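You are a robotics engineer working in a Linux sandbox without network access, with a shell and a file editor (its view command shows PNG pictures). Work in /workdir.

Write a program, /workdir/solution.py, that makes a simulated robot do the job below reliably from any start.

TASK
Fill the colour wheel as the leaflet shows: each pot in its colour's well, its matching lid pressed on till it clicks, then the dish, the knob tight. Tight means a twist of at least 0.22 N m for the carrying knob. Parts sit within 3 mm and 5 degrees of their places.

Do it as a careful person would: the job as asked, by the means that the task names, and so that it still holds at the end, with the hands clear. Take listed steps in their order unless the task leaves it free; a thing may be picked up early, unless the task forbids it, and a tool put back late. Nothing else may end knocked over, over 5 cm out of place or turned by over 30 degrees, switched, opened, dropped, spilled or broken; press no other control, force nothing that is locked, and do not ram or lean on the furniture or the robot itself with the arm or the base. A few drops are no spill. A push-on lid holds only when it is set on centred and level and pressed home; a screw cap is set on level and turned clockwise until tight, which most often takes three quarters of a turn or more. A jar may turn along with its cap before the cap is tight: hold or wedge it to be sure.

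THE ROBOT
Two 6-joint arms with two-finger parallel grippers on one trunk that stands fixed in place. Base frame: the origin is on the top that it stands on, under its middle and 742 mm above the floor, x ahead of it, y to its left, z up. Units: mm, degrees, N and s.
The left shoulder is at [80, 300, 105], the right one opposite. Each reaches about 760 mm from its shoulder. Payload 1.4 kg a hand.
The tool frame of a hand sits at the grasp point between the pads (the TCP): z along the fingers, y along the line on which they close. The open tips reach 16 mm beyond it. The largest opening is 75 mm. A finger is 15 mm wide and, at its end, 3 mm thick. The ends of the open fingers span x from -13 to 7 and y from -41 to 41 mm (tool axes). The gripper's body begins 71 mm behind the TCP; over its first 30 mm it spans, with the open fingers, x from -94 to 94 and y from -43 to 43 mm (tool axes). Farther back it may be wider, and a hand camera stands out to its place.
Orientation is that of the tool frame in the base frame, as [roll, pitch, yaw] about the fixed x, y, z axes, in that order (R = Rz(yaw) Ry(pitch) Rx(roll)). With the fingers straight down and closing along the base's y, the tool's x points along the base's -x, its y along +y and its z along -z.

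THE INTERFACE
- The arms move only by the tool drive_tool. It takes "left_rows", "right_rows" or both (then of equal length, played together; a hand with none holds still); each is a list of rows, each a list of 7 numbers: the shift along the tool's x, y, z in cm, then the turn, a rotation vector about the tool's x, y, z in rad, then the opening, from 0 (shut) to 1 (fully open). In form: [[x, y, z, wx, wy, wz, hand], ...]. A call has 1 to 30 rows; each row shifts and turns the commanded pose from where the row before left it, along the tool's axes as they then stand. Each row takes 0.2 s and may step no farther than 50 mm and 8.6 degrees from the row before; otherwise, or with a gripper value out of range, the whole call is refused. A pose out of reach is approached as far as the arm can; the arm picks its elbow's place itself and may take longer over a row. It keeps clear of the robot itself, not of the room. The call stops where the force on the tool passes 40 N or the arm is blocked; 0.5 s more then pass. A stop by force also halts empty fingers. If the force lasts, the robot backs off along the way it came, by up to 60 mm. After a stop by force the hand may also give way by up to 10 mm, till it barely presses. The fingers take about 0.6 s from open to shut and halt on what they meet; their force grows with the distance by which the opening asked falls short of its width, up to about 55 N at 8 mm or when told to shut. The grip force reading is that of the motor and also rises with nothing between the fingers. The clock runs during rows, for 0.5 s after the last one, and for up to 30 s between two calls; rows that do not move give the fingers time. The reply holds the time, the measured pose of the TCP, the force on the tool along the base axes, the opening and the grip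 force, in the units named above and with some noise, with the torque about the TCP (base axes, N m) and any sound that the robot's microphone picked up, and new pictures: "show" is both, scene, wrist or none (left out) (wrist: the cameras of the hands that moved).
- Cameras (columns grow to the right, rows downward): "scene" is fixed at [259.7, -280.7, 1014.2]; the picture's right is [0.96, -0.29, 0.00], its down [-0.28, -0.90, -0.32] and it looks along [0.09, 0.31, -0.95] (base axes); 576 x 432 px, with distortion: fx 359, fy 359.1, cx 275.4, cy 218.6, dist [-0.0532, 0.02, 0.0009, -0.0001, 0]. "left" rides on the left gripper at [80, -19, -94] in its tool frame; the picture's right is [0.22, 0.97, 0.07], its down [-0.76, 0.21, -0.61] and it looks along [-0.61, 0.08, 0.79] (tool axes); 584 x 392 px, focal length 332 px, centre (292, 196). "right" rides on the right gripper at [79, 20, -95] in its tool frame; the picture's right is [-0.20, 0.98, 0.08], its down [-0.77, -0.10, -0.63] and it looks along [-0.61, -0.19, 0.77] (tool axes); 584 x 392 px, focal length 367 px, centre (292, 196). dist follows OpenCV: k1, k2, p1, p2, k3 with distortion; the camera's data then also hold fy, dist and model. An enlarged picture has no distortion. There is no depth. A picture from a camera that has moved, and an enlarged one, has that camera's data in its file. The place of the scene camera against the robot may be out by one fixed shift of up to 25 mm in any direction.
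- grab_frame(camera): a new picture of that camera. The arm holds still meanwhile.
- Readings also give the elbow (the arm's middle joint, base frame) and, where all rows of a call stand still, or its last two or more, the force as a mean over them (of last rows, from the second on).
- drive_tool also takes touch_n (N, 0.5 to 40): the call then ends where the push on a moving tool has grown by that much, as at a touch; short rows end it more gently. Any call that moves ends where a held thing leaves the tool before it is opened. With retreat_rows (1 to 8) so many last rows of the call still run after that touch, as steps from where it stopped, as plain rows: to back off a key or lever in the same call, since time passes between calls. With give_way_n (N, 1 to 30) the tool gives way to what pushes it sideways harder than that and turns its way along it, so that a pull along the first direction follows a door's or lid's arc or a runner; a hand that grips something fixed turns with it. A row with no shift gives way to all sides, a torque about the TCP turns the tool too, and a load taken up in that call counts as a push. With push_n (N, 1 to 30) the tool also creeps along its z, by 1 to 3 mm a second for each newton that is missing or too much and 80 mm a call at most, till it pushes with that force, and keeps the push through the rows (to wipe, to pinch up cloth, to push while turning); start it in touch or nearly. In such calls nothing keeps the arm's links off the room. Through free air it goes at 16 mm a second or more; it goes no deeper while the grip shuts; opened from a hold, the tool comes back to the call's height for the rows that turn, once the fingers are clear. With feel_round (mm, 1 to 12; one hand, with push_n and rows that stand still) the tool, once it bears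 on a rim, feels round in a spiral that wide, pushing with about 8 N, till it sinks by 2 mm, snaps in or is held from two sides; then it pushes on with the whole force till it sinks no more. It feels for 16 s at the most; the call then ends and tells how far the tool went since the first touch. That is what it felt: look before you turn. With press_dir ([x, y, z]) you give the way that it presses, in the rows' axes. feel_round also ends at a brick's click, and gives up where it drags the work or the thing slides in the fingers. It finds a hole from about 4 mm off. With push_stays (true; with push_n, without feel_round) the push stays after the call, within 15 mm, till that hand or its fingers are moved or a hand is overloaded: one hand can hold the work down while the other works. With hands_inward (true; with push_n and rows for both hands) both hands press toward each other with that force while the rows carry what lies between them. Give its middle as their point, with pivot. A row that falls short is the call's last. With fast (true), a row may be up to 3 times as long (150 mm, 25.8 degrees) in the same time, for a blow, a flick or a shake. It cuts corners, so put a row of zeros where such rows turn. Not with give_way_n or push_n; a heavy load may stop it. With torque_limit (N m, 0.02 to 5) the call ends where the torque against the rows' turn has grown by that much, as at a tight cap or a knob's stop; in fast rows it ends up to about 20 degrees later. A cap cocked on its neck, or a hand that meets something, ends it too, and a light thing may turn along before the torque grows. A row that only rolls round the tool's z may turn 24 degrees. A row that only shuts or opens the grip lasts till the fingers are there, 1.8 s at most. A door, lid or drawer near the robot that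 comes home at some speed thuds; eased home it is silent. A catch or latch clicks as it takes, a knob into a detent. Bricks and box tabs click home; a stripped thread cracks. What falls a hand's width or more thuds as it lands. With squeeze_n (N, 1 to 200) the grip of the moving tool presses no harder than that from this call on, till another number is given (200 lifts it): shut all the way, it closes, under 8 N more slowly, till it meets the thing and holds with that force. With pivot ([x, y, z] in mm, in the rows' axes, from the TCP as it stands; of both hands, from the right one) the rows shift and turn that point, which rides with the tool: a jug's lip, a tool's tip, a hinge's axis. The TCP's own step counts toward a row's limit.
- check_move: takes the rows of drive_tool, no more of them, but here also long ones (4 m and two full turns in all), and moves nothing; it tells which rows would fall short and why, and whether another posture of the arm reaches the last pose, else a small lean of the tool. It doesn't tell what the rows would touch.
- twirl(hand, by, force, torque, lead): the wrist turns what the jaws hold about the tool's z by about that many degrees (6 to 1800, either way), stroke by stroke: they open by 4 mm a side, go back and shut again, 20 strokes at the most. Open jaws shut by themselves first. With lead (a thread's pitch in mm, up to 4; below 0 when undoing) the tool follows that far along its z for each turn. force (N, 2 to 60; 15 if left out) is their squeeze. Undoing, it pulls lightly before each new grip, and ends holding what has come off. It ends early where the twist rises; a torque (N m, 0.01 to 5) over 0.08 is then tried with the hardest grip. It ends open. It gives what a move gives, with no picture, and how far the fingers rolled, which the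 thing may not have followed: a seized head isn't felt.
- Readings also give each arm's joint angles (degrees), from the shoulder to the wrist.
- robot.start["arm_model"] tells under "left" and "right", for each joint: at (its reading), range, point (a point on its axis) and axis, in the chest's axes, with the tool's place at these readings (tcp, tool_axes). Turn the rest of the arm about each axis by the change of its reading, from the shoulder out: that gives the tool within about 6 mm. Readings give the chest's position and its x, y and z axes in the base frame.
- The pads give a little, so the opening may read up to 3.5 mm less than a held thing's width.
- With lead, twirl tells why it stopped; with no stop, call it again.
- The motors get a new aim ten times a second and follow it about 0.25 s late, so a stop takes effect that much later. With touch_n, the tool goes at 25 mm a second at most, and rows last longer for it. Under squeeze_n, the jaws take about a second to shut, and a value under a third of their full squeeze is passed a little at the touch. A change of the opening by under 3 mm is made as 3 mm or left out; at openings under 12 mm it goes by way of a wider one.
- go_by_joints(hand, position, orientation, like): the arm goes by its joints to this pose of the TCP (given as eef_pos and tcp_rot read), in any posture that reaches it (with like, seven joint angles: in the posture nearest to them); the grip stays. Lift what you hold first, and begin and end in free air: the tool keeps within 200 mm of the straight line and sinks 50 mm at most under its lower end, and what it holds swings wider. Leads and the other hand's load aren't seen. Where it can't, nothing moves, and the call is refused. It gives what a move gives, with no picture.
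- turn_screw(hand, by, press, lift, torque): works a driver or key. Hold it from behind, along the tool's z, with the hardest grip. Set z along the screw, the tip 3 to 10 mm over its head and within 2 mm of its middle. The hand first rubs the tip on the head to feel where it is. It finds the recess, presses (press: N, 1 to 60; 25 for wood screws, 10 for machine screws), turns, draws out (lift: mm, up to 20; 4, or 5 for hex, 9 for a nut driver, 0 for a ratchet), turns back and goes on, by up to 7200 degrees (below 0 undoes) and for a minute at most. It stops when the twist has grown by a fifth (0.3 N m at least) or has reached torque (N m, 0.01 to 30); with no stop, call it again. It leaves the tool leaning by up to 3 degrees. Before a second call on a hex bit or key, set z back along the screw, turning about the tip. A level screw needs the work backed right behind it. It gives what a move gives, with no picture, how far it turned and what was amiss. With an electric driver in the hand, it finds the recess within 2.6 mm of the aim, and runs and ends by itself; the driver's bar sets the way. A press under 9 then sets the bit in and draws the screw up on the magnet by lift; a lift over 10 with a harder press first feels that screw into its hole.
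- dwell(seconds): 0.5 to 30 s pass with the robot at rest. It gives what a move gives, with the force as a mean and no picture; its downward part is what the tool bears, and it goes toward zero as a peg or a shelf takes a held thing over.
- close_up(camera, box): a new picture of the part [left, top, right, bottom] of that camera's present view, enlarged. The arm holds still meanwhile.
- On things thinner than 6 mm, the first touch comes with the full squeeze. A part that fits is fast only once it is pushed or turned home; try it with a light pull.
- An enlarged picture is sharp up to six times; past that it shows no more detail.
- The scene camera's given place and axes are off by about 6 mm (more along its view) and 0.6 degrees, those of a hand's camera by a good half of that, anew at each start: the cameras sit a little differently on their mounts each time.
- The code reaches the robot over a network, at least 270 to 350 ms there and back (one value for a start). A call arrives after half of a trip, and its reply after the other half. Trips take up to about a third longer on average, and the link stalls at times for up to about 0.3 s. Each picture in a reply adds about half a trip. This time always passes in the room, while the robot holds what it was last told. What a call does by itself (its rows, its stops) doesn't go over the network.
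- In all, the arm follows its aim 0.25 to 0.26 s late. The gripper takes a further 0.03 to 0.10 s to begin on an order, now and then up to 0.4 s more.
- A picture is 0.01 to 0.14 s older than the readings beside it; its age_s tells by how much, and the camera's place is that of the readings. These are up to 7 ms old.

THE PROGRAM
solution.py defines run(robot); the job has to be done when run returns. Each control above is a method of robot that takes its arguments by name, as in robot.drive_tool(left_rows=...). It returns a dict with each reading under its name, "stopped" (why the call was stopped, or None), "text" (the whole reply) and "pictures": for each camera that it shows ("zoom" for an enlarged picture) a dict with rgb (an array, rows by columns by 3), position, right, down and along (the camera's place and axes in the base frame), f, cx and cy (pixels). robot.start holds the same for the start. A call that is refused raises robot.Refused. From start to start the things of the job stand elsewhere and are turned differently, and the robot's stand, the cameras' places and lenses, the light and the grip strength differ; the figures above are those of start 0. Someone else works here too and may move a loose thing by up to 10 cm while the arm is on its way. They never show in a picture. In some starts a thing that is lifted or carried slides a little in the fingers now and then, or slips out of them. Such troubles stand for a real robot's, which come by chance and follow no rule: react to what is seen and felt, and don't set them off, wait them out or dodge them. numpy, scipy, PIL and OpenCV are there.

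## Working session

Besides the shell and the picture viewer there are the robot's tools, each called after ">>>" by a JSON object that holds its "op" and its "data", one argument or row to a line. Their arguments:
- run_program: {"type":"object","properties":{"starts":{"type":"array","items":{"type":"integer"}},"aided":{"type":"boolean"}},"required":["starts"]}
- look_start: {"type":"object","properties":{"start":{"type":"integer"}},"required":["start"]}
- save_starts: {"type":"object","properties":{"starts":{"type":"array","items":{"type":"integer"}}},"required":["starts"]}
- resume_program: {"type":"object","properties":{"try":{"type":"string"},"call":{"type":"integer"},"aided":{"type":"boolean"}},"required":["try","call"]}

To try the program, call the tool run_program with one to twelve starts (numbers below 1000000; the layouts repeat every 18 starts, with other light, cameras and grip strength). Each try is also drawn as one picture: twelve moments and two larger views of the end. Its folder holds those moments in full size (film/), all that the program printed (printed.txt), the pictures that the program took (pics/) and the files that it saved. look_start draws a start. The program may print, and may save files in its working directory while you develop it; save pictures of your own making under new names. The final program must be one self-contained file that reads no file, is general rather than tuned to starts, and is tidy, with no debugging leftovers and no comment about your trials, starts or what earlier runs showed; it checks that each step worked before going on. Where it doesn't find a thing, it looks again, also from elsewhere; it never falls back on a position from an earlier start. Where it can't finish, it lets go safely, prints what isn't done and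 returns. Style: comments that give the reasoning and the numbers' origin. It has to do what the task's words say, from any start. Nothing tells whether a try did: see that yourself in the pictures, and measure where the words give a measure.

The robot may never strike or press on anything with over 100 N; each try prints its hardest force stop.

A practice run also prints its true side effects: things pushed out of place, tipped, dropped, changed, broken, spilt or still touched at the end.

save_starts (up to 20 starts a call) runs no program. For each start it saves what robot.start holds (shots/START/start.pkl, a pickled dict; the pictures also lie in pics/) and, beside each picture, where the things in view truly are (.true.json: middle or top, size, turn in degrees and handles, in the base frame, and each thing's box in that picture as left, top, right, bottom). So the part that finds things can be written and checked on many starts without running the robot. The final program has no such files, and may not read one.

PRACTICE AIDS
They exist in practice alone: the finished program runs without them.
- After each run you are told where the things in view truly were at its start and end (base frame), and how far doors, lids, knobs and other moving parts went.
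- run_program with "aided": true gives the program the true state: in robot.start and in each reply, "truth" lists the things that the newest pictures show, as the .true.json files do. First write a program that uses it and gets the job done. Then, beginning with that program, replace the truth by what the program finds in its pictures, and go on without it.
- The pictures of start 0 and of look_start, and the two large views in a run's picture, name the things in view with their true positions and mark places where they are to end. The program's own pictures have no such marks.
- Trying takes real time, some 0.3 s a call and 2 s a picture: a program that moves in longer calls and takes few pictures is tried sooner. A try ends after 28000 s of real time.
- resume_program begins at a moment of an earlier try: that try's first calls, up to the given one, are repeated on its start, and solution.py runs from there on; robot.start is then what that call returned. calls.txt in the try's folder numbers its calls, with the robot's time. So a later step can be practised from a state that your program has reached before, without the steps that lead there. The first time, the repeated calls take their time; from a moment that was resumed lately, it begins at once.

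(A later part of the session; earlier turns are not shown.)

>>> {"op": "run_program", "data": {
  "starts": [258,259,260,261,262,263,264,265,266,267,268,269]
}}

```text
start 258: the program ran to its end; ended at 1645 s after 611 calls; force stops 0; side effects: none; picture: runs/066_start258/film.png
truly, at the start (base frame, mm): red paint pot middle [315.0, 363.0, 23.0], turned -23.0 degrees; orange paint pot middle [234.0, 160.0, 23.0], turned 65.0 degrees; yellow paint pot middle [466.0, -81.0, 23.0], turned 89.0 degrees; green paint pot middle [337.0, 231.0, 23.0], turned 42.0 degrees; teal paint pot middle [314.0, 160.0, 23.0], turned -59.0 degrees; blue paint pot middle [470.0, 324.0, 23.0], turned -85.0 degrees; purple paint pot middle [130.0, 87.0, 11.0], turned -173.0 degrees; pink paint pot middle [239.0, 301.0, 23.0], turned 69.0 degrees; mixing dish middle [436.0, -284.0, 16.0], turned -147.0 degrees; red pot lid middle [178.0, -23.0, 11.0], turned -89.0 degrees; orange pot lid middle [170.0, -374.0, 8.0], turned 147.0 degrees; green pot lid middle [350.0, -153.0, 11.0], turned 56.0 degrees; teal pot lid middle [269.0, -197.0, 11.0], turned 177.0 degrees; blue pot lid middle [239.0, -143.0, 11.0], turned -65.0 degrees; purple pot lid middle [185.0, -254.0, 11.0], turned -150.0 degrees; pink pot lid middle [166.0, -103.0, 11.0], turned 58.0 degrees
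truly, at the end (base frame, mm): yellow paint pot middle [338.0, -71.0, 39.0], turned 81.0 degrees; green paint pot middle [281.0, -47.0, 39.0], turned 4.0 degrees; teal paint pot middle [257.0, 11.0, 39.0], turned -119.0 degrees; blue paint pot middle [282.0, 69.0, 39.0], turned -135.0 degrees; purple paint pot middle [339.0, 92.0, 39.0], turned -163.0 degrees; mixing dish middle [338.0, 9.0, 85.0], turned -90.0 degrees; red pot lid middle [420.0, 9.0, 58.0], turned -58.0 degrees; orange pot lid middle [396.0, -49.0, 58.0], turned -35.0 degrees; yellow pot lid middle [338.0, -71.0, 58.0], turned -38.0 degrees; green pot lid middle [281.0, -47.0, 58.0], turned 35.0 degrees; teal pot lid middle [257.0, 11.0, 58.0], turned -144.0 degrees; blue pot lid middle [282.0, 69.0, 58.0], turned -45.0 degrees; purple pot lid middle [339.0, 92.0, 58.0], turned 42.0 degrees; pink pot lid middle [397.0, 67.0, 58.0], turned 117.0 degrees; carrying knob middle [338.0, 10.0, 111.0], turned -75.0 degrees
Trying again, as a pose is out of reach.
The colour wheel is filled and its knob is tight.

start 259: the program ran to its end; ended at 1676 s after 644 calls; force stops 0; side effects: none; picture: runs/066_start259/film.png
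truly, at the start (base frame, mm): red paint pot middle [235.0, 420.0, 20.0], turned 94.0 degrees; orange paint pot middle [203.0, 201.0, 14.0], turned -102.0 degrees; yellow paint pot middle [520.0, -96.0, 20.0], turned -17.0 degrees; green paint pot middle [404.0, 262.0, 20.0], turned 148.0 degrees; teal paint pot middle [293.0, 495.0, 8.0], turned -109.0 degrees; blue paint pot middle [532.0, 402.0, 20.0], turned -135.0 degrees; purple paint pot middle [582.0, 75.0, 20.0], turned 63.0 degrees; pink paint pot middle [555.0, 288.0, 20.0], turned 119.0 degrees; mixing dish middle [555.0, -195.0, 14.0], turned 78.0 degrees; orange pot lid middle [351.0, -300.0, -3.0], turned 139.0 degrees; yellow pot lid middle [337.0, -219.0, 8.0], turned -62.0 degrees; green pot lid middle [401.0, -163.0, 8.0], turned 115.0 degrees; teal pot lid middle [244.0, 119.0, 8.0], turned 32.0 degrees; blue pot lid middle [302.0, -147.0, 8.0], turned -77.0 degrees; purple pot lid middle [307.0, -72.0, 8.0], turned 0.0 degrees; pink pot lid middle [393.0, -107.0, 8.0], turned 145.0 degrees
truly, at the end (base frame, mm): orange paint pot middle [494.0, 74.0, 36.0], turned 144.0 degrees; yellow paint pot middle [443.0, 39.0, 36.0], turned 54.0 degrees; green paint pot middle [385.0, 51.0, 36.0], turned 148.0 degrees; teal paint pot middle [351.0, 101.0, 36.0], turned 170.0 degrees; blue paint pot middle [362.0, 160.0, 36.0], turned -165.0 degrees; purple paint pot middle [412.0, 194.0, 36.0], turned 133.0 degrees; pink paint pot middle [472.0, 183.0, 36.0], turned 69.0 degrees; mixing dish middle [429.0, 117.0, 80.0], turned 101.0 degrees; red pot lid middle [505.0, 133.0, 53.0], turned -8.0 degrees; orange pot lid middle [494.0, 74.0, 53.0], turned 98.0 degrees; yellow pot lid middle [443.0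, 39.0, 53.0], turned -33.0 degrees; green pot lid middle [385.0, 51.0, 53.0], turned 123.0 degrees; teal pot lid middle [351.0, 101.0, 53.0], turned 71.0 degrees; blue pot lid middle [362.0, 160.0, 53.0], turned -37.0 degrees; purple pot lid middle [412.0, 194.0, 53.0], turned 50.0 degrees; pink pot lid middle [472.0, 183.0, 53.0], turned 175.0 degrees
The colour wheel is filled and its knob is tight.

start 260: the program ran to its end; ended at 1709 s after 665 calls; force stops 0; side effects: none; picture: runs/066_start260/film.png
truly, at the start (base frame, mm): red paint pot middle [425.0, 295.0, 29.0], turned -21.0 degrees; orange paint pot middle [424.0, 191.0, 29.0], turned -132.0 degrees; yellow paint pot middle [374.0, 275.0, 29.0], turned 125.0 degrees; green paint pot middle [314.0, -100.0, 29.0], turned 18.0 degrees; teal paint pot middle [553.0, 192.0, 29.0], turned -17.0 degrees; blue paint pot middle [339.0, 108.0, 29.0], turned 45.0 degrees; purple paint pot middle [673.0, 192.0, 29.0], turned 38.0 degrees; pink paint pot middle [347.0, 171.0, 29.0], turned -27.0 degrees; mixing dish middle [490.0, -367.0, 22.0], turned -29.0 degrees; red pot lid middle [444.0, -252.0, 17.0], turned -140.0 degrees; orange pot lid middle [313.0, -407.0, 17.0], turned -24.0 degrees; yellow pot lid middle [313.0, -244.0, 17.0], turned -36.0 degrees; green pot lid middle [616.0, -213.0, 17.0], turned 24.0 degrees; teal pot lid middle [327.0, -152.0, 17.0], turned -123.0 degrees; blue pot lid middle [387.0, -247.0, 17.0], turned 161.0 degrees; purple pot lid middle [395.0, -165.0, 17.0], turned -101.0 degrees
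truly, at the end (base frame, mm): red paint pot middle [582.0, -50.0, 45.0], turned -34.0 degrees; orange paint pot middle [552.0, -105.0, 45.0], turned 177.0 degrees; yellow paint pot middle [491.0, -123.0, 45.0], turned 96.0 degrees; green paint pot middle [437.0, -94.0, 45.0], turned -9.0 degrees; teal paint pot middle [418.0, -34.0, 45.0], turned -16.0 degrees; blue paint pot middle [446.0, 20.0, 45.0], turned 66.0 degrees; purple paint pot middle [507.0, 39.0, 45.0], turned 29.0 degrees; pink paint pot middle [563.0, 9.0, 45.0], turned -37.0 degrees; mixing dish middle [500.0, -43.0, 91.0], turned -7.0 degrees; red pot lid middle [582.0, -50.0, 63.0], turned -80.0 degrees; orange pot lid middle [552.0, -105.0, 63.0], turned 17.0 degrees; yellow pot lid middle [491.0, -123.0, 63.0], turned -25.0 degrees; green pot lid middle [437.0, -94.0, 63.0], turned 44.0 degrees; teal pot lid middle [418.0, -34.0, 63.0], turned -114.0 degrees; blue pot lid middle [446.0, 20.0, 63.0], turned -169.0 degrees; purple pot lid middle [507.0, 39.0, 63.0], turned -91.0 degrees
The colour wheel is filled and its knob is tight.

start 261: the program ran to its end; ended at 1548 s after 592 calls; force stops 0; side effects: none; picture: runs/066_start261/film.png
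truly, at the start (base frame, mm): red paint pot middle [289.0, 225.0, 25.0], turned -162.0 degrees; orange paint pot middle [256.0, 306.0, 19.0], turned 93.0 degrees; yellow paint pot middle [472.0, 206.0, 25.0], turned -123.0 degrees; green paint pot middle [593.0, 247.0, 25.0], turned -98.0 degrees; teal paint pot middle [259.0, 173.0, 20.0], turned 124.0 degrees; blue paint pot middle [437.0, -246.0, 25.0], turned 50.0 degrees; purple paint pot middle [456.0, 416.0, 19.0], turned 152.0 degrees; pink paint pot middle [416.0, 238.0, 25.0], turned -19.0 degrees; mixing dish middle [545.0, -311.0, 18.0], turned -40.0 degrees; red pot lid middle [349.0, -292.0, 13.0], turned 20.0 degrees; orange pot lid middle [292.0, -300.0, 13.0], turned 6.0 degrees; yellow pot lid middle [582.0, -106.0, 13.0], turned 56.0 degrees; green pot lid middle [271.0, -12.0, 13.0], turned -82.0 degrees; teal pot lid middle [277.0, -207.0, 13.0], turned -171.0 degrees; blue pot lid middle [278.0, 75.0, 13.0], turned -97.0 degrees; purple pot lid middle [410.0, -103.0, 13.0], turned 35.0 degrees
truly, at the end (base frame, mm): yellow paint pot middle [455.0, -47.0, 40.0], turned -147.0 degrees; green paint pot middle [400.0, -24.0, 40.0], turned -138.0 degrees; teal paint pot middle [378.0, 32.0, 40.0], turned 47.0 degrees; blue paint pot middle [401.0, 86.0, 40.0], turned 90.0 degrees; purple paint pot middle [458.0, 109.0, 40.0], turned 31.0 degrees; mixing dish middle [456.0, 31.0, 84.0], turned -2.0 degrees; red pot lid middle [534.0, 29.0, 58.0], turned 70.0 degrees; orange pot lid middle [510.0, -26.0, 58.0], turned 57.0 degrees; yellow pot lid middle [455.0, -47.0, 58.0], turned 55.0 degrees; green pot lid middle [400.0, -24.0, 58.0], turned -42.0 degrees; teal pot lid middle [378.0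, 32.0, 58.0], turned -141.0 degrees; blue pot lid middle [401.0, 86.0, 58.0], turned -56.0 degrees; purple pot lid middle [458.0, 109.0, 58.0], turned 45.0 degrees; pink pot lid middle [512.0, 84.0, 58.0], turned -85.0 degrees; carrying knob middle [456.0, 30.0, 109.0], turned 30.0 degrees
Trying again, as the teal pot is not where it was.
The colour wheel is filled and its knob is tight.

start 262: the program ran to its end; ended at 1609 s after 629 calls; force stops 0; side effects: none; picture: runs/066_start262/film.png
truly, at the start (base frame, mm): red paint pot middle [331.0, 268.0, 22.0], turned -77.0 degrees; orange paint pot middle [310.0, 305.0, 22.0], turned -178.0 degrees; yellow paint pot middle [592.0, 368.0, 22.0], turned 160.0 degrees; green paint pot middle [636.0, -65.0, 22.0], turned -78.0 degrees; teal paint pot middle [604.0, 297.0, 22.0], turned 24.0 degrees; blue paint pot middle [581.0, 436.0, 22.0], turned 62.0 degrees; purple paint pot middle [368.0, 451.0, 22.0], turned 110.0 degrees; pink paint pot middle [539.0, 365.0, 22.0], turned -172.0 degrees; mixing dish middle [589.0, -218.0, 16.0], turned -138.0 degrees; red pot lid middle [475.0, -73.0, 11.0], turned -83.0 degrees; green pot lid middle [314.0, -295.0, 7.0], turned 4.0 degrees; teal pot lid middle [388.0, -318.0, 11.0], turned -162.0 degrees; blue pot lid middle [325.0, 131.0, 11.0], turned 147.0 degrees; purple pot lid middle [325.0, 43.0, 11.0], turned 125.0 degrees; pink pot lid middle [447.0, -299.0, 11.0], turned 62.0 degrees; carrying knob middle [459.0, 387.0, 18.0], turned -76.0 degrees
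truly, at the end (base frame, mm): yellow paint pot middle [496.0, -7.0, 38.0], turned 131.0 degrees; green paint pot middle [439.0, 13.0, 38.0], turned -70.0 degrees; teal paint pot middle [413.0, 67.0, 38.0], turned 40.0 degrees; blue paint pot middle [434.0, 124.0, 38.0], turned -14.0 degrees; purple paint pot middle [489.0, 150.0, 38.0], turned 0.0 degrees; mixing dish middle [492.0, 71.0, 82.0], turned -86.0 degrees; yellow pot lid middle [496.0, -7.0, 55.0], turned -30.0 degrees; green pot lid middle [439.0, 13.0, 55.0], turned 80.0 degrees; teal pot lid middle [413.0, 67.0, 55.0], turned -112.0 degrees; blue pot lid middle [434.0, 124.0, 55.0], turned 136.0 degrees; purple pot lid middle [489.0, 150.0, 55.0], turned 156.0 degrees; carrying knob middle [492.0, 71.0, 107.0], turned -112.0 degrees
Trying again, as the teal pot is not where it was.
The colour wheel is filled and its knob is tight.

start 263: the program ran to its end; ended at 1837 s after 681 calls; force stops 0; side effects: none; picture: runs/066_start263/film.png
truly, at the start (base frame, mm): red paint pot middle [679.0, 169.0, 22.0], turned 169.0 degrees; orange paint pot middle [496.0, 52.0, 22.0], turned -101.0 degrees; yellow paint pot middle [558.0, 149.0, 22.0], turned -159.0 degrees; green paint pot middle [323.0, 149.0, 11.0], turned 158.0 degrees; teal paint pot middle [581.0, 194.0, 22.0], turned 94.0 degrees; blue paint pot middle [403.0, 147.0, 22.0], turned 87.0 degrees; purple paint pot middle [426.0, -275.0, 22.0], turned -130.0 degrees; pink paint pot middle [415.0, 231.0, 22.0], turned -79.0 degrees; mixing dish middle [495.0, -441.0, 16.0], turned -26.0 degrees; red pot lid middle [289.0, -228.0, 11.0], turned 99.0 degrees; orange pot lid middle [213.0, -425.0, 6.0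], turned -31.0 degrees; yellow pot lid middle [360.0, -417.0, 11.0], turned 31.0 degrees; green pot lid middle [314.0, -344.0, 11.0], turned -27.0 degrees; teal pot lid middle [233.0, -308.0, 7.0], turned -93.0 degrees; blue pot lid middle [364.0, -223.0, 11.0], turned -157.0 degrees; purple pot lid middle [291.0, -34.0, 6.0], turned -71.0 degrees
truly, at the end (base frame, mm): red paint pot middle [545.0, -115.0, 37.0], turned 173.0 degrees; orange paint pot middle [511.0, -164.0, 37.0], turned -121.0 degrees; yellow paint pot middle [452.0, -174.0, 37.0], turned 140.0 degrees; green paint pot middle [402.0, -140.0, 37.0], turned 128.0 degrees; teal paint pot middle [393.0, -81.0, 37.0], turned 43.0 degrees; blue paint pot middle [426.0, -33.0, 37.0], turned 78.0 degrees; purple paint pot middle [486.0, -22.0, 37.0], turned -100.0 degrees; mixing dish middle [469.0, -98.0, 81.0], turned 32.0 degrees; red pot lid middle [545.0, -115.0, 55.0], turned 105.0 degrees; orange pot lid middle [511.0, -164.0, 55.0], turned 122.0 degrees; yellow pot lid middle [452.0, -174.0, 55.0], turned 70.0 degrees; green pot lid middle [402.0, -140.0, 55.0], turned 11.0 degrees; teal pot lid middle [393.0, -81.0, 55.0], turned 60.0 degrees; blue pot lid middle [426.0, -33.0, 55.0], turned -171.0 degrees; purple pot lid middle [486.0, -22.0, 55.0], turned -174.0 degrees; pink pot lid middle [535.0, -57.0, 55.0], turned 160.0 degrees
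Trying again, as the red lid is not where it was.
Trying again, as the pink lid slipped out.
The colour wheel is filled and its knob is tight.

start 264: the program ran to its end; ended at 1608 s after 630 calls; force stops 0; side effects: none; picture: runs/066_start264/film.png
truly, at the start (base frame, mm): red paint pot middle [488.0, -50.0, 24.0], turned 25.0 degrees; orange paint pot middle [432.0, 448.0, 24.0], turned -59.0 degrees; yellow paint pot middle [361.0, 511.0, 12.0], turned 110.0 degrees; green paint pot middle [560.0, 239.0, 24.0], turned -30.0 degrees; teal paint pot middle [444.0, 304.0, 24.0], turned 25.0 degrees; blue paint pot middle [276.0, 448.0, 24.0], turned 108.0 degrees; purple paint pot middle [514.0, 407.0, 24.0], turned 46.0 degrees; pink paint pot middle [388.0, 371.0, 24.0], turned -161.0 degrees; mixing dish middle [538.0, -157.0, 17.0], turned -116.0 degrees; red pot lid middle [257.0, 2.0, 8.0], turned 180.0 degrees; orange pot lid middle [311.0, -289.0, 6.0], turned -119.0 degrees; yellow pot lid middle [239.0, 72.0, 8.0], turned -136.0 degrees; green pot lid middle [286.0, -44.0, 12.0], turned 27.0 degrees; teal pot lid middle [244.0, 172.0, 12.0], turned 53.0 degrees; blue pot lid middle [392.0, -202.0, 12.0], turned 155.0 degrees; purple pot lid middle [328.0, -179.0, 12.0], turned 167.0 degrees
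truly, at the end (base frame, mm): red paint pot middle [501.0, 138.0, 39.0], turned 25.0 degrees; orange paint pot middle [491.0, 79.0, 39.0], turned -93.0 degrees; yellow paint pot middle [442.0, 43.0, 39.0], turned -20.0 degrees; green paint pot middle [383.0, 53.0, 39.0], turned -59.0 degrees; teal paint pot middle [348.0, 102.0, 39.0], turned 15.0 degrees; blue paint pot middle [358.0, 161.0, 39.0], turned 89.0 degrees; purple paint pot middle [407.0, 197.0, 39.0], turned 16.0 degrees; pink paint pot middle [465.0, 187.0, 39.0], turned 159.0 degrees; mixing dish middle [425.0, 121.0, 83.0], turned -77.0 degrees; red pot lid middle [501.0, 138.0, 57.0], turned -87.0 degrees; orange pot lid middle [491.0, 79.0, 57.0], turned -36.0 degrees; yellow pot lid middle [442.0, 43.0, 57.0], turned -33.0 degrees; green pot lid middle [383.0, 53.0, 57.0], turned -45.0 degrees; teal pot lid middle [348.0, 102.0, 57.0], turned 75.0 degrees; blue pot lid middle [358.0, 161.0, 57.0], turned 155.0 degrees; purple pot lid middle [407.0, 197.0, 57.0], turned -152.0 degrees
Trying again, as the blue lid is not where it was.
The colour wheel is filled and its knob is tight.

start 265: the program ran to its end; ended at 1632 s after 618 calls; force stops 0; side effects: none; picture: runs/066_start265/film.png
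truly, at the start (base frame, mm): red paint pot middle [451.0, 278.0, 23.0], turned -74.0 degrees; orange paint pot middle [670.0, 132.0, 23.0], turned -10.0 degrees; yellow paint pot middle [661.0, 20.0, 23.0], turned 56.0 degrees; green paint pot middle [564.0, 316.0, 23.0], turned -15.0 degrees; teal paint pot middle [420.0, 321.0, 23.0], turned 123.0 degrees; blue paint pot middle [329.0, -18.0, 23.0], turned 78.0 degrees; purple paint pot middle [644.0, 239.0, 23.0], turned -62.0 degrees; pink paint pot middle [329.0, 124.0, 11.0], turned 153.0 degrees; mixing dish middle [511.0, -316.0, 16.0], turned 52.0 degrees; red pot lid middle [307.0, -236.0, 10.0], turned 55.0 degrees; orange pot lid middle [411.0, 172.0, 10.0], turned 46.0 degrees; yellow pot lid middle [323.0, -422.0, 6.0], turned 74.0 degrees; green pot lid middle [329.0, 46.0, 7.0], turned -61.0 degrees; teal pot lid middle [279.0, -398.0, 10.0], turned 29.0 degrees; blue pot lid middle [365.0, -378.0, 10.0], turned 176.0 degrees; purple pot lid middle [408.0, -242.0, 10.0], turned 163.0 degrees
truly, at the end (base frame, mm): red paint pot middle [579.0, -73.0, 39.0], turned -66.0 degrees; orange paint pot middle [544.0, -125.0, 39.0], turned -32.0 degrees; yellow paint pot middle [482.0, -138.0, 39.0], turned 58.0 degrees; green paint pot middle [430.0, -102.0, 39.0], turned -146.0 degrees; teal paint pot middle [417.0, -40.0, 39.0], turned 82.0 degrees; blue paint pot middle [452.0, 13.0, 39.0], turned 73.0 degrees; purple paint pot middle [515.0, 24.0, 39.0], turned -71.0 degrees; pink paint pot middle [567.0, -11.0, 39.0], turned 142.0 degrees; mixing dish middle [498.0, -56.0, 85.0], turned 79.0 degrees; red pot lid middle [579.0, -73.0, 57.0], turned 25.0 degrees; orange pot lid middle [544.0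, -125.0, 57.0], turned 25.0 degrees; yellow pot lid middle [482.0, -138.0, 57.0], turned 155.0 degrees; green pot lid middle [430.0, -102.0, 57.0], turned -178.0 degrees; teal pot lid middle [417.0, -40.0, 57.0], turned 89.0 degrees; blue pot lid middle [452.0, 13.0, 57.0], turned -133.0 degrees; purple pot lid middle [515.0, 24.0, 57.0], turned 173.0 degrees
Trying again, as the red pot is not where it was.
The colour wheel is filled and its knob is tight.

start 266: the program ran to its end; ended at 1631 s after 615 calls; force stops 0; side effects: none; picture: runs/066_start266/film.png
truly, at the start (base frame, mm): red paint pot middle [267.0, 316.0, 18.0], turned -71.0 degrees; orange paint pot middle [259.0, 207.0, 18.0], turned -114.0 degrees; yellow paint pot middle [581.0, 317.0, 24.0], turned -17.0 degrees; green paint pot middle [474.0, 376.0, 24.0], turned -119.0 degrees; teal paint pot middle [320.0, 189.0, 24.0], turned -17.0 degrees; blue paint pot middle [526.0, -172.0, 24.0], turned 178.0 degrees; purple paint pot middle [468.0, 167.0, 24.0], turned -179.0 degrees; pink paint pot middle [350.0, 399.0, 24.0], turned -169.0 degrees; mixing dish middle [534.0, -302.0, 17.0], turned 62.0 degrees; red pot lid middle [445.0, -191.0, 12.0], turned -60.0 degrees; orange pot lid middle [374.0, -264.0, 12.0], turned 113.0 degrees; green pot lid middle [277.0, -30.0, 12.0], turned -83.0 degrees; teal pot lid middle [326.0, -310.0, 12.0], turned -9.0 degrees; blue pot lid middle [261.0, -121.0, 9.0], turned 112.0 degrees; purple pot lid middle [266.0, 141.0, 8.0], turned 99.0 degrees; pink pot lid middle [268.0, -346.0, 12.0], turned -82.0 degrees
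truly, at the end (base frame, mm): yellow paint pot middle [450.0, -60.0, 39.0], turned -58.0 degrees; green paint pot middle [396.0, -37.0, 39.0], turned -158.0 degrees; teal paint pot middle [375.0, 19.0, 39.0], turned -37.0 degrees; blue paint pot middle [400.0, 73.0, 39.0], turned -162.0 degrees; purple paint pot middle [456.0, 95.0, 39.0], turned -148.0 degrees; mixing dish middle [453.0, 17.0, 83.0], turned 88.0 degrees; red pot lid middle [531.0, 15.0, 56.0], turned -40.0 degrees; orange pot lid middle [507.0, -39.0, 56.0], turned 134.0 degrees; yellow pot lid middle [450.0, -60.0, 56.0], turned -139.0 degrees; green pot lid middle [396.0, -37.0, 56.0], turned -113.0 degrees; teal pot lid middle [375.0, 19.0, 56.0], turned 30.0 degrees; blue pot lid middle [400.0, 73.0, 56.0], turned -128.0 degrees; purple pot lid middle [456.0, 95.0, 56.0], turned -137.0 degrees; pink pot lid middle [510.0, 71.0, 56.0], turned -50.0 degrees; carrying knob middle [453.0, 17.0, 107.0], turned 156.0 degrees
The colour wheel is filled and its knob is tight.

start 267: the program ran to its end; ended at 1621 s after 616 calls; force stops 0; side effects: none; picture: runs/066_start267/film.png
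truly, at the start (base frame, mm): red paint pot middle [616.0, 145.0, 28.0], turned 68.0 degrees; yellow paint pot middle [497.0, 363.0, 28.0], turned -10.0 degrees; green paint pot middle [361.0, 249.0, 28.0], turned 48.0 degrees; teal paint pot middle [455.0, 292.0, 28.0], turned 153.0 degrees; blue paint pot middle [498.0, 213.0, 28.0], turned 159.0 degrees; purple paint pot middle [523.0, 272.0, 28.0], turned -173.0 degrees; pink paint pot middle [300.0, 189.0, 28.0], turned 159.0 degrees; mixing dish middle [602.0, -232.0, 21.0], turned -164.0 degrees; red pot lid middle [354.0, -252.0, 16.0], turned 172.0 degrees; orange pot lid middle [331.0, -86.0, 16.0], turned 130.0 degrees; yellow pot lid middle [616.0, -39.0, 16.0], turned 40.0 degrees; green pot lid middle [392.0, -95.0, 16.0], turned 173.0 degrees; teal pot lid middle [437.0, -275.0, 16.0], turned 73.0 degrees; blue pot lid middle [455.0, -192.0, 16.0], turned -175.0 degrees; purple pot lid middle [357.0, -321.0, 16.0], turned -141.0 degrees; pink pot lid middle [352.0, -161.0, 16.0], turned 111.0 degrees
truly, at the end (base frame, mm): orange paint pot middle [530.0, 11.0, 44.0], turned -110.0 degrees; yellow paint pot middle [475.0, -19.0, 44.0], turned -50.0 degrees; green paint pot middle [414.0, -3.0, 44.0], turned 17.0 degrees; teal paint pot middle [383.0, 52.0, 44.0], turned 83.0 degrees; blue paint pot middle [400.0, 113.0, 44.0], turned 178.0 degrees; purple paint pot middle [454.0, 144.0, 44.0], turned -152.0 degrees; mixing dish middle [465.0, 62.0, 90.0], turned -130.0 degrees; red pot lid middle [547.0, 71.0, 62.0], turned 172.0 degrees; orange pot lid middle [530.0, 11.0, 62.0], turned 130.0 degrees; yellow pot lid middle [475.0, -19.0, 62.0], turned 39.0 degrees; green pot lid middle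 [414.0, -3.0, 62.0], turned -156.0 degrees; teal pot lid middle [383.0, 52.0, 62.0], turned 154.0 degrees; blue pot lid middle [400.0, 113.0, 62.0], turned -135.0 degrees; purple pot lid middle [454.0, 144.0, 62.0], turned -101.0 degrees; carrying knob middle [465.0, 62.0, 116.0], turned -171.0 degrees
The colour wheel is filled and its knob is tight.

start 268: the program ran to its end; ended at 1664 s after 643 calls; force stops 0; side effects: none; picture: runs/066_start268/film.png
truly, at the start (base frame, mm): red paint pot middle [247.0, 283.0, 14.0], turned -59.0 degrees; orange paint pot middle [635.0, -17.0, 25.0], turned 42.0 degrees; yellow paint pot middle [603.0, 271.0, 25.0], turned -173.0 degrees; green paint pot middle [240.0, 355.0, 19.0], turned 97.0 degrees; teal paint pot middle [365.0, 291.0, 25.0], turned 61.0 degrees; blue paint pot middle [347.0, 370.0, 25.0], turned 163.0 degrees; purple paint pot middle [303.0, 152.0, 25.0], turned 57.0 degrees; pink paint pot middle [437.0, 399.0, 25.0], turned 62.0 degrees; mixing dish middle [568.0, -267.0, 19.0], turned 18.0 degrees; red pot lid middle [346.0, -261.0, 13.0], turned 171.0 degrees; orange pot lid middle [407.0, -338.0, 13.0], turned 16.0 degrees; yellow pot lid middle [299.0, 14.0, 13.0], turned -110.0 degrees; green pot lid middle [311.0, 58.0, 13.0], turned -36.0 degrees; teal pot lid middle [464.0, -220.0, 13.0], turned -103.0 degrees; blue pot lid middle [477.0, -319.0, 13.0], turned -171.0 degrees; purple pot lid middle [343.0, -100.0, 13.0], turned 5.0 degrees
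truly, at the end (base frame, mm): yellow paint pot middle [479.0, -38.0, 41.0], turned 124.0 degrees; green paint pot middle [421.0, -20.0, 41.0], turned 7.0 degrees; teal paint pot middle [391.0, 34.0, 41.0], turned 22.0 degrees; blue paint pot middle [410.0, 93.0, 41.0], turned 114.0 degrees; purple paint pot middle [463.0, 121.0, 41.0], turned 67.0 degrees; mixing dish middle [472.0, 42.0, 86.0], turned 50.0 degrees; orange pot lid middle [535.0, -8.0, 59.0], turned 57.0 degrees; yellow pot lid middle [479.0, -38.0, 59.0], turned -130.0 degrees; green pot lid middle [421.0, -20.0, 59.0], turned -16.0 degrees; teal pot lid middle [391.0, 34.0, 59.0], turned -71.0 degrees; blue pot lid middle [410.0, 93.0, 59.0], turned -131.0 degrees; purple pot lid middle [463.0, 121.0, 59.0], turned 3.0 degrees; pink pot lid middle [523.0, 104.0, 59.0], turned 128.0 degrees; carrying knob middle [472.0, 42.0, 112.0], turned 150.0 degrees
Trying again, as the yellow pot slipped out.
The colour wheel is filled and its knob is tight.

start 269: the program ran to its end; ended at 1511 s after 586 calls; force stops 0; side effects: none; picture: runs/066_start269/film.png
truly, at the start (base frame, mm): red paint pot middle [603.0, 131.0, 28.0], turned 55.0 degrees; orange paint pot middle [497.0, 412.0, 28.0], turned -110.0 degrees; yellow paint pot middle [549.0, 302.0, 28.0], turned -37.0 degrees; green paint pot middle [584.0, -15.0, 28.0], turned 102.0 degrees; teal paint pot middle [293.0, 228.0, 28.0], turned -107.0 degrees; blue paint pot middle [313.0, 310.0, 28.0], turned -125.0 degrees; purple paint pot middle [229.0, 464.0, 16.0], turned -131.0 degrees; pink paint pot middle [480.0, 266.0, 28.0], turned 95.0 degrees; mixing dish middle [623.0, -186.0, 21.0], turned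 129.0 degrees; red pot lid middle [413.0, -182.0, 16.0], turned 144.0 degrees; orange pot lid middle [366.0, -251.0, 16.0], turned -16.0 degrees; yellow pot lid middle [478.0, -130.0, 16.0], turned 1.0 degrees; green pot lid middle [374.0, -115.0, 16.0], turned 165.0 degrees; blue pot lid middle [309.0, 13.0, 16.0], turned -99.0 degrees; purple pot lid middle [352.0, -187.0, 16.0], turned 147.0 degrees; pink pot lid middle [469.0, -250.0, 16.0], turned -153.0 degrees
truly, at the end (base frame, mm): red paint pot middle [525.0, 121.0, 43.0], turned 58.0 degrees; orange paint pot middle [515.0, 62.0, 43.0], turned -130.0 degrees; yellow paint pot middle [465.0, 25.0, 43.0], turned -48.0 degrees; green paint pot middle [404.0, 36.0, 43.0], turned 115.0 degrees; teal paint pot middle [369.0, 86.0, 43.0], turned -127.0 degrees; blue paint pot middle [379.0, 147.0, 43.0], turned -164.0 degrees; purple paint pot middle [429.0, 182.0, 43.0], turned 120.0 degrees; mixing dish middle [447.0, 104.0, 89.0], turned 148.0 degrees; red pot lid middle [525.0, 121.0, 62.0], turned 143.0 degrees; orange pot lid middle [515.0, 62.0, 62.0], turned 14.0 degrees; yellow pot lid middle [465.0, 25.0, 62.0], turned 1.0 degrees; green pot lid middle [404.0, 36.0, 62.0], turned 174.0 degrees; teal pot lid middle [369.0, 86.0, 62.0], turned 25.0 degrees; blue pot lid middle [379.0, 147.0, 62.0], turned -119.0 degrees; purple pot lid middle [429.0, 182.0, 62.0], turned -162.0 degrees; pink pot lid middle [490.0, 172.0, 62.0], turned -33.0 degrees
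The colour wheel is filled and its knob is tight.
```

```bash
cd /workdir && ls runs/066_start259 runs/066_start259/film && ls runs/066_start259/pics | tail -8 && tail -12 runs/066_start259/calls.txt | cut -c1-200
```

```text
runs/066_start259:
calls.txt
film
film.png
pics
printed.txt
solution.py

runs/066_start259/film:
00_0s.png
01_53s.png
02_113s.png
03_178s.png
04_279s.png
05_387s.png
06_613s.png
07_839s.png
08_1038s.png
09_1218s.png
10_1500s.png
11_1676s.png
683_left.json
683_left.png
688_left.json
688_left.png
698_left.json
698_left.png
701_left.json
701_left.png
633 1651.0 s drive_tool
634 1652.4 s drive_tool
635 1653.8 s drive_tool
636 1655.2 s drive_tool
637 1656.6 s drive_tool
638 1658.4 s drive_tool
639 1659.9 s drive_tool
640 1660.9 s drive_tool
641 1666.3 s drive_tool
642 1667.4 s drive_tool
643 1674.6 s drive_tool
644 1675.8 s drive_tool
```

View /workdir/runs/066_start263/film.png

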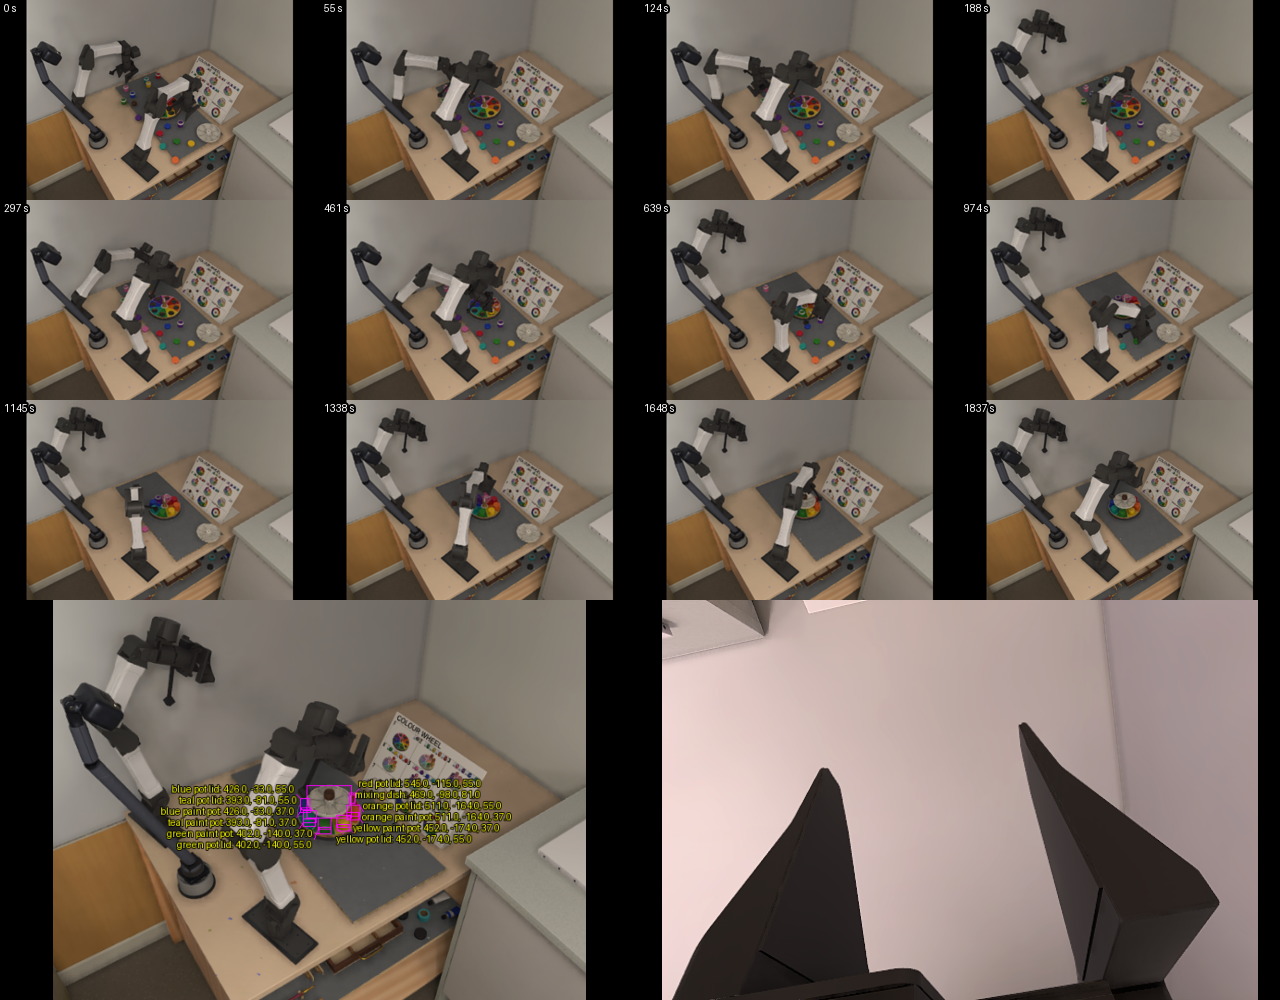

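```bash
cd /workdir && cat > tmp/ends.py <<'E'
import sys, glob, os, cv2, numpy as np
pre=sys.argv[1]; k=int(sys.argv[2])
ims=[]
for d in sorted(glob.glob(f'runs/{pre}_start*')):
    fs=sorted(glob.glob(d+'/pics/*.png'), key=lambda f:int(os.path.basename(f).split('_')[0]))
    im=cv2.imread(fs[k]); im=cv2.resize(im,(584,392))
    cv2.putText(im,d[-3:],(8,28),0,0.9,(0,255,255),2); ims.append(im)
while len(ims)%3: ims.append(0*ims[0])
cv2.imwrite('tmp/a.png',np.vstack([np.hstack(ims[i:i+3]) for i in range(0,len(ims),3)]))
E
./py tmp/ends.py 066 -2
```

```text
(no output)
```

View /workdir/tmp/a.png

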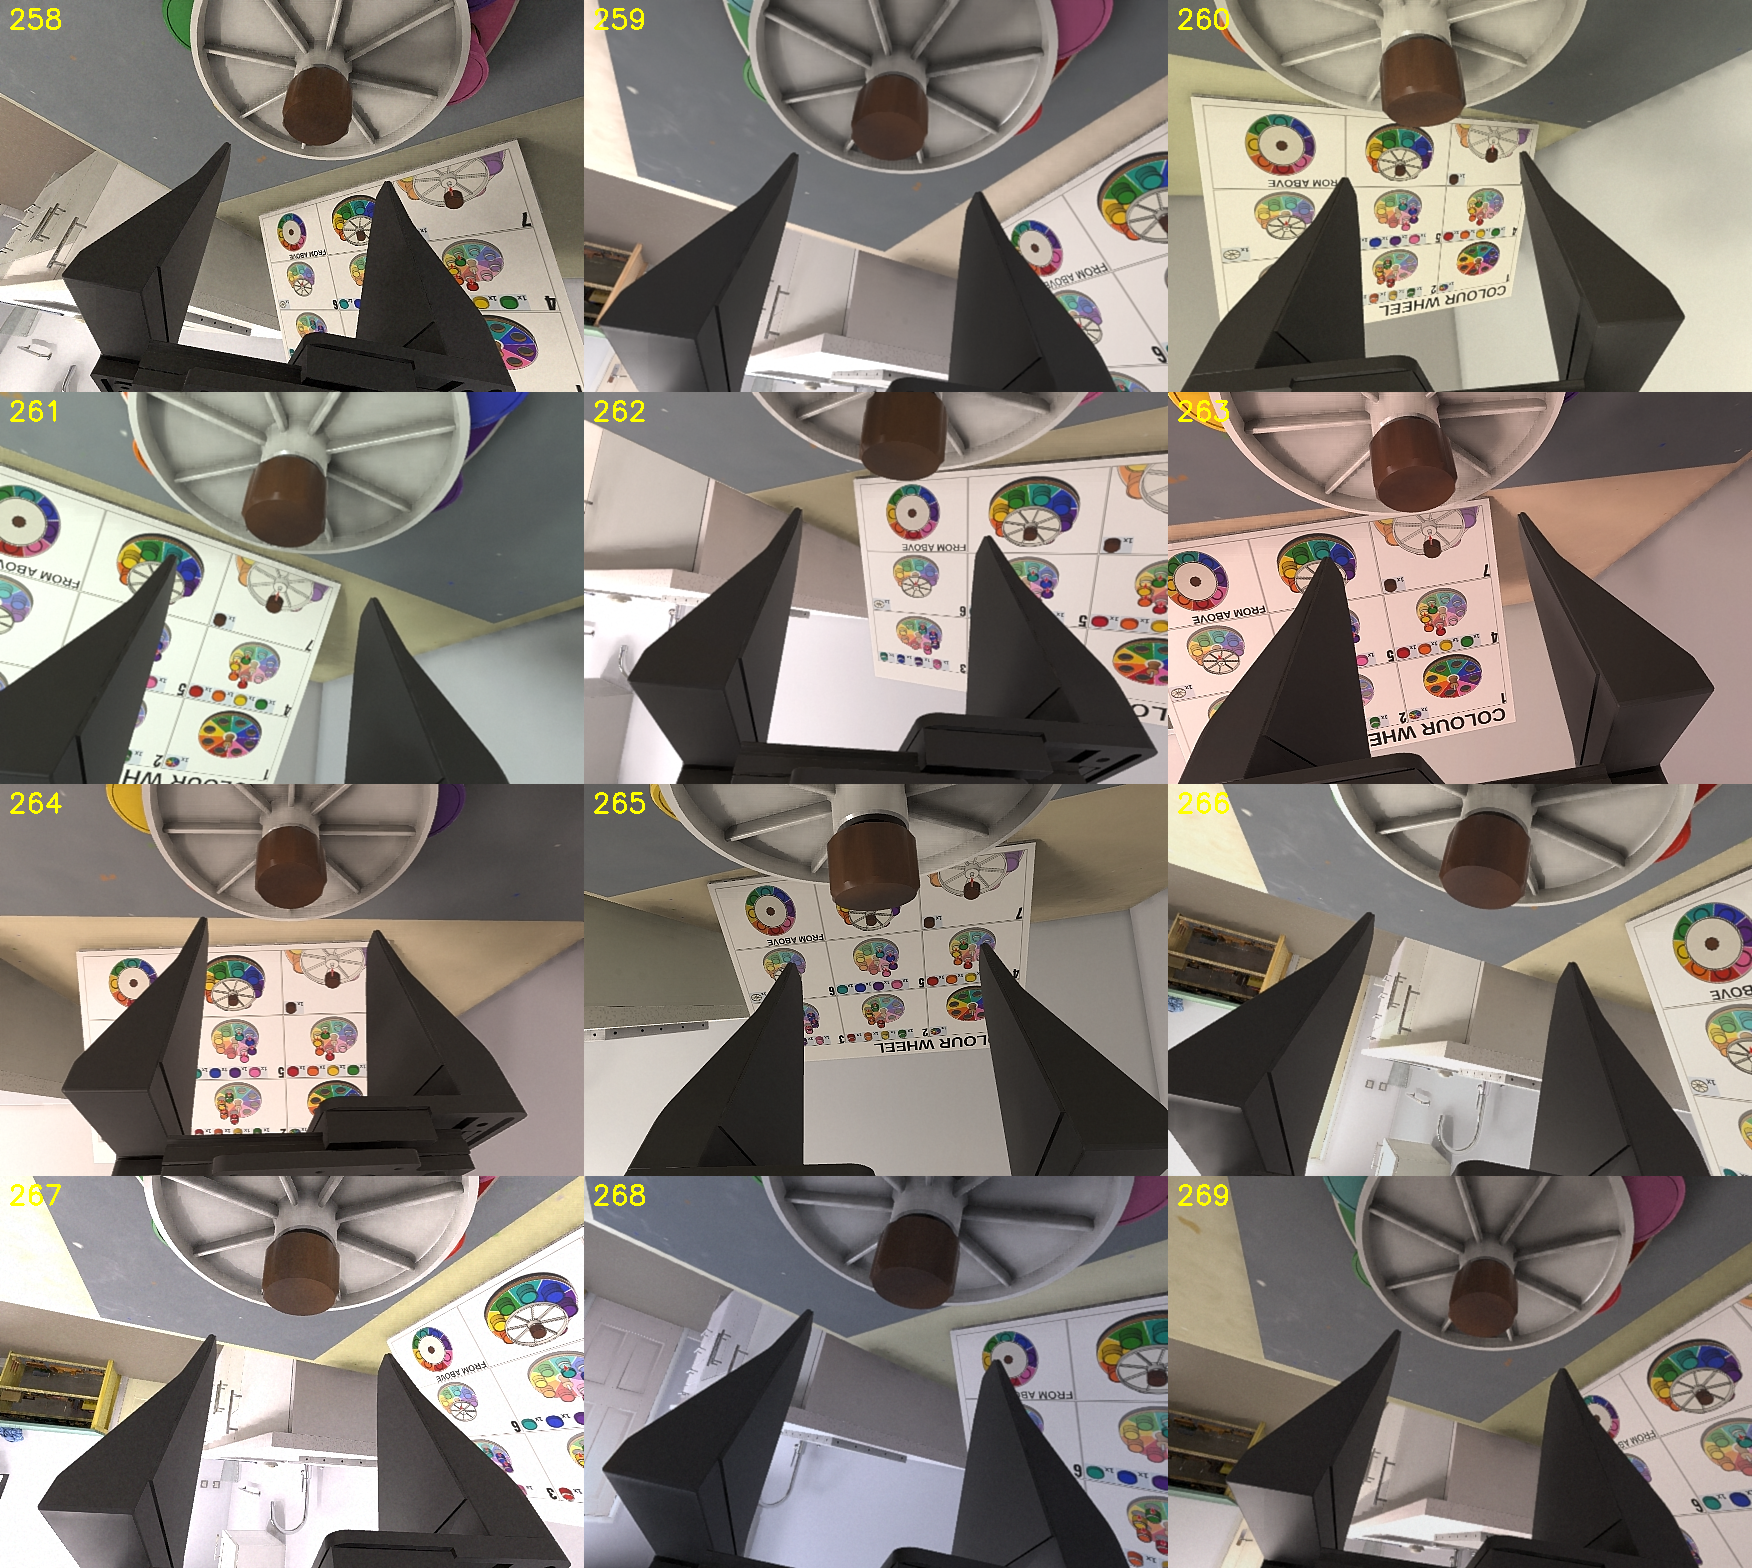

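```bash
cd /workdir && ./py tmp/ends.py 066 -1 && cmp solution.py runs/066_start269/solution.py && echo same
```

```text
same
```

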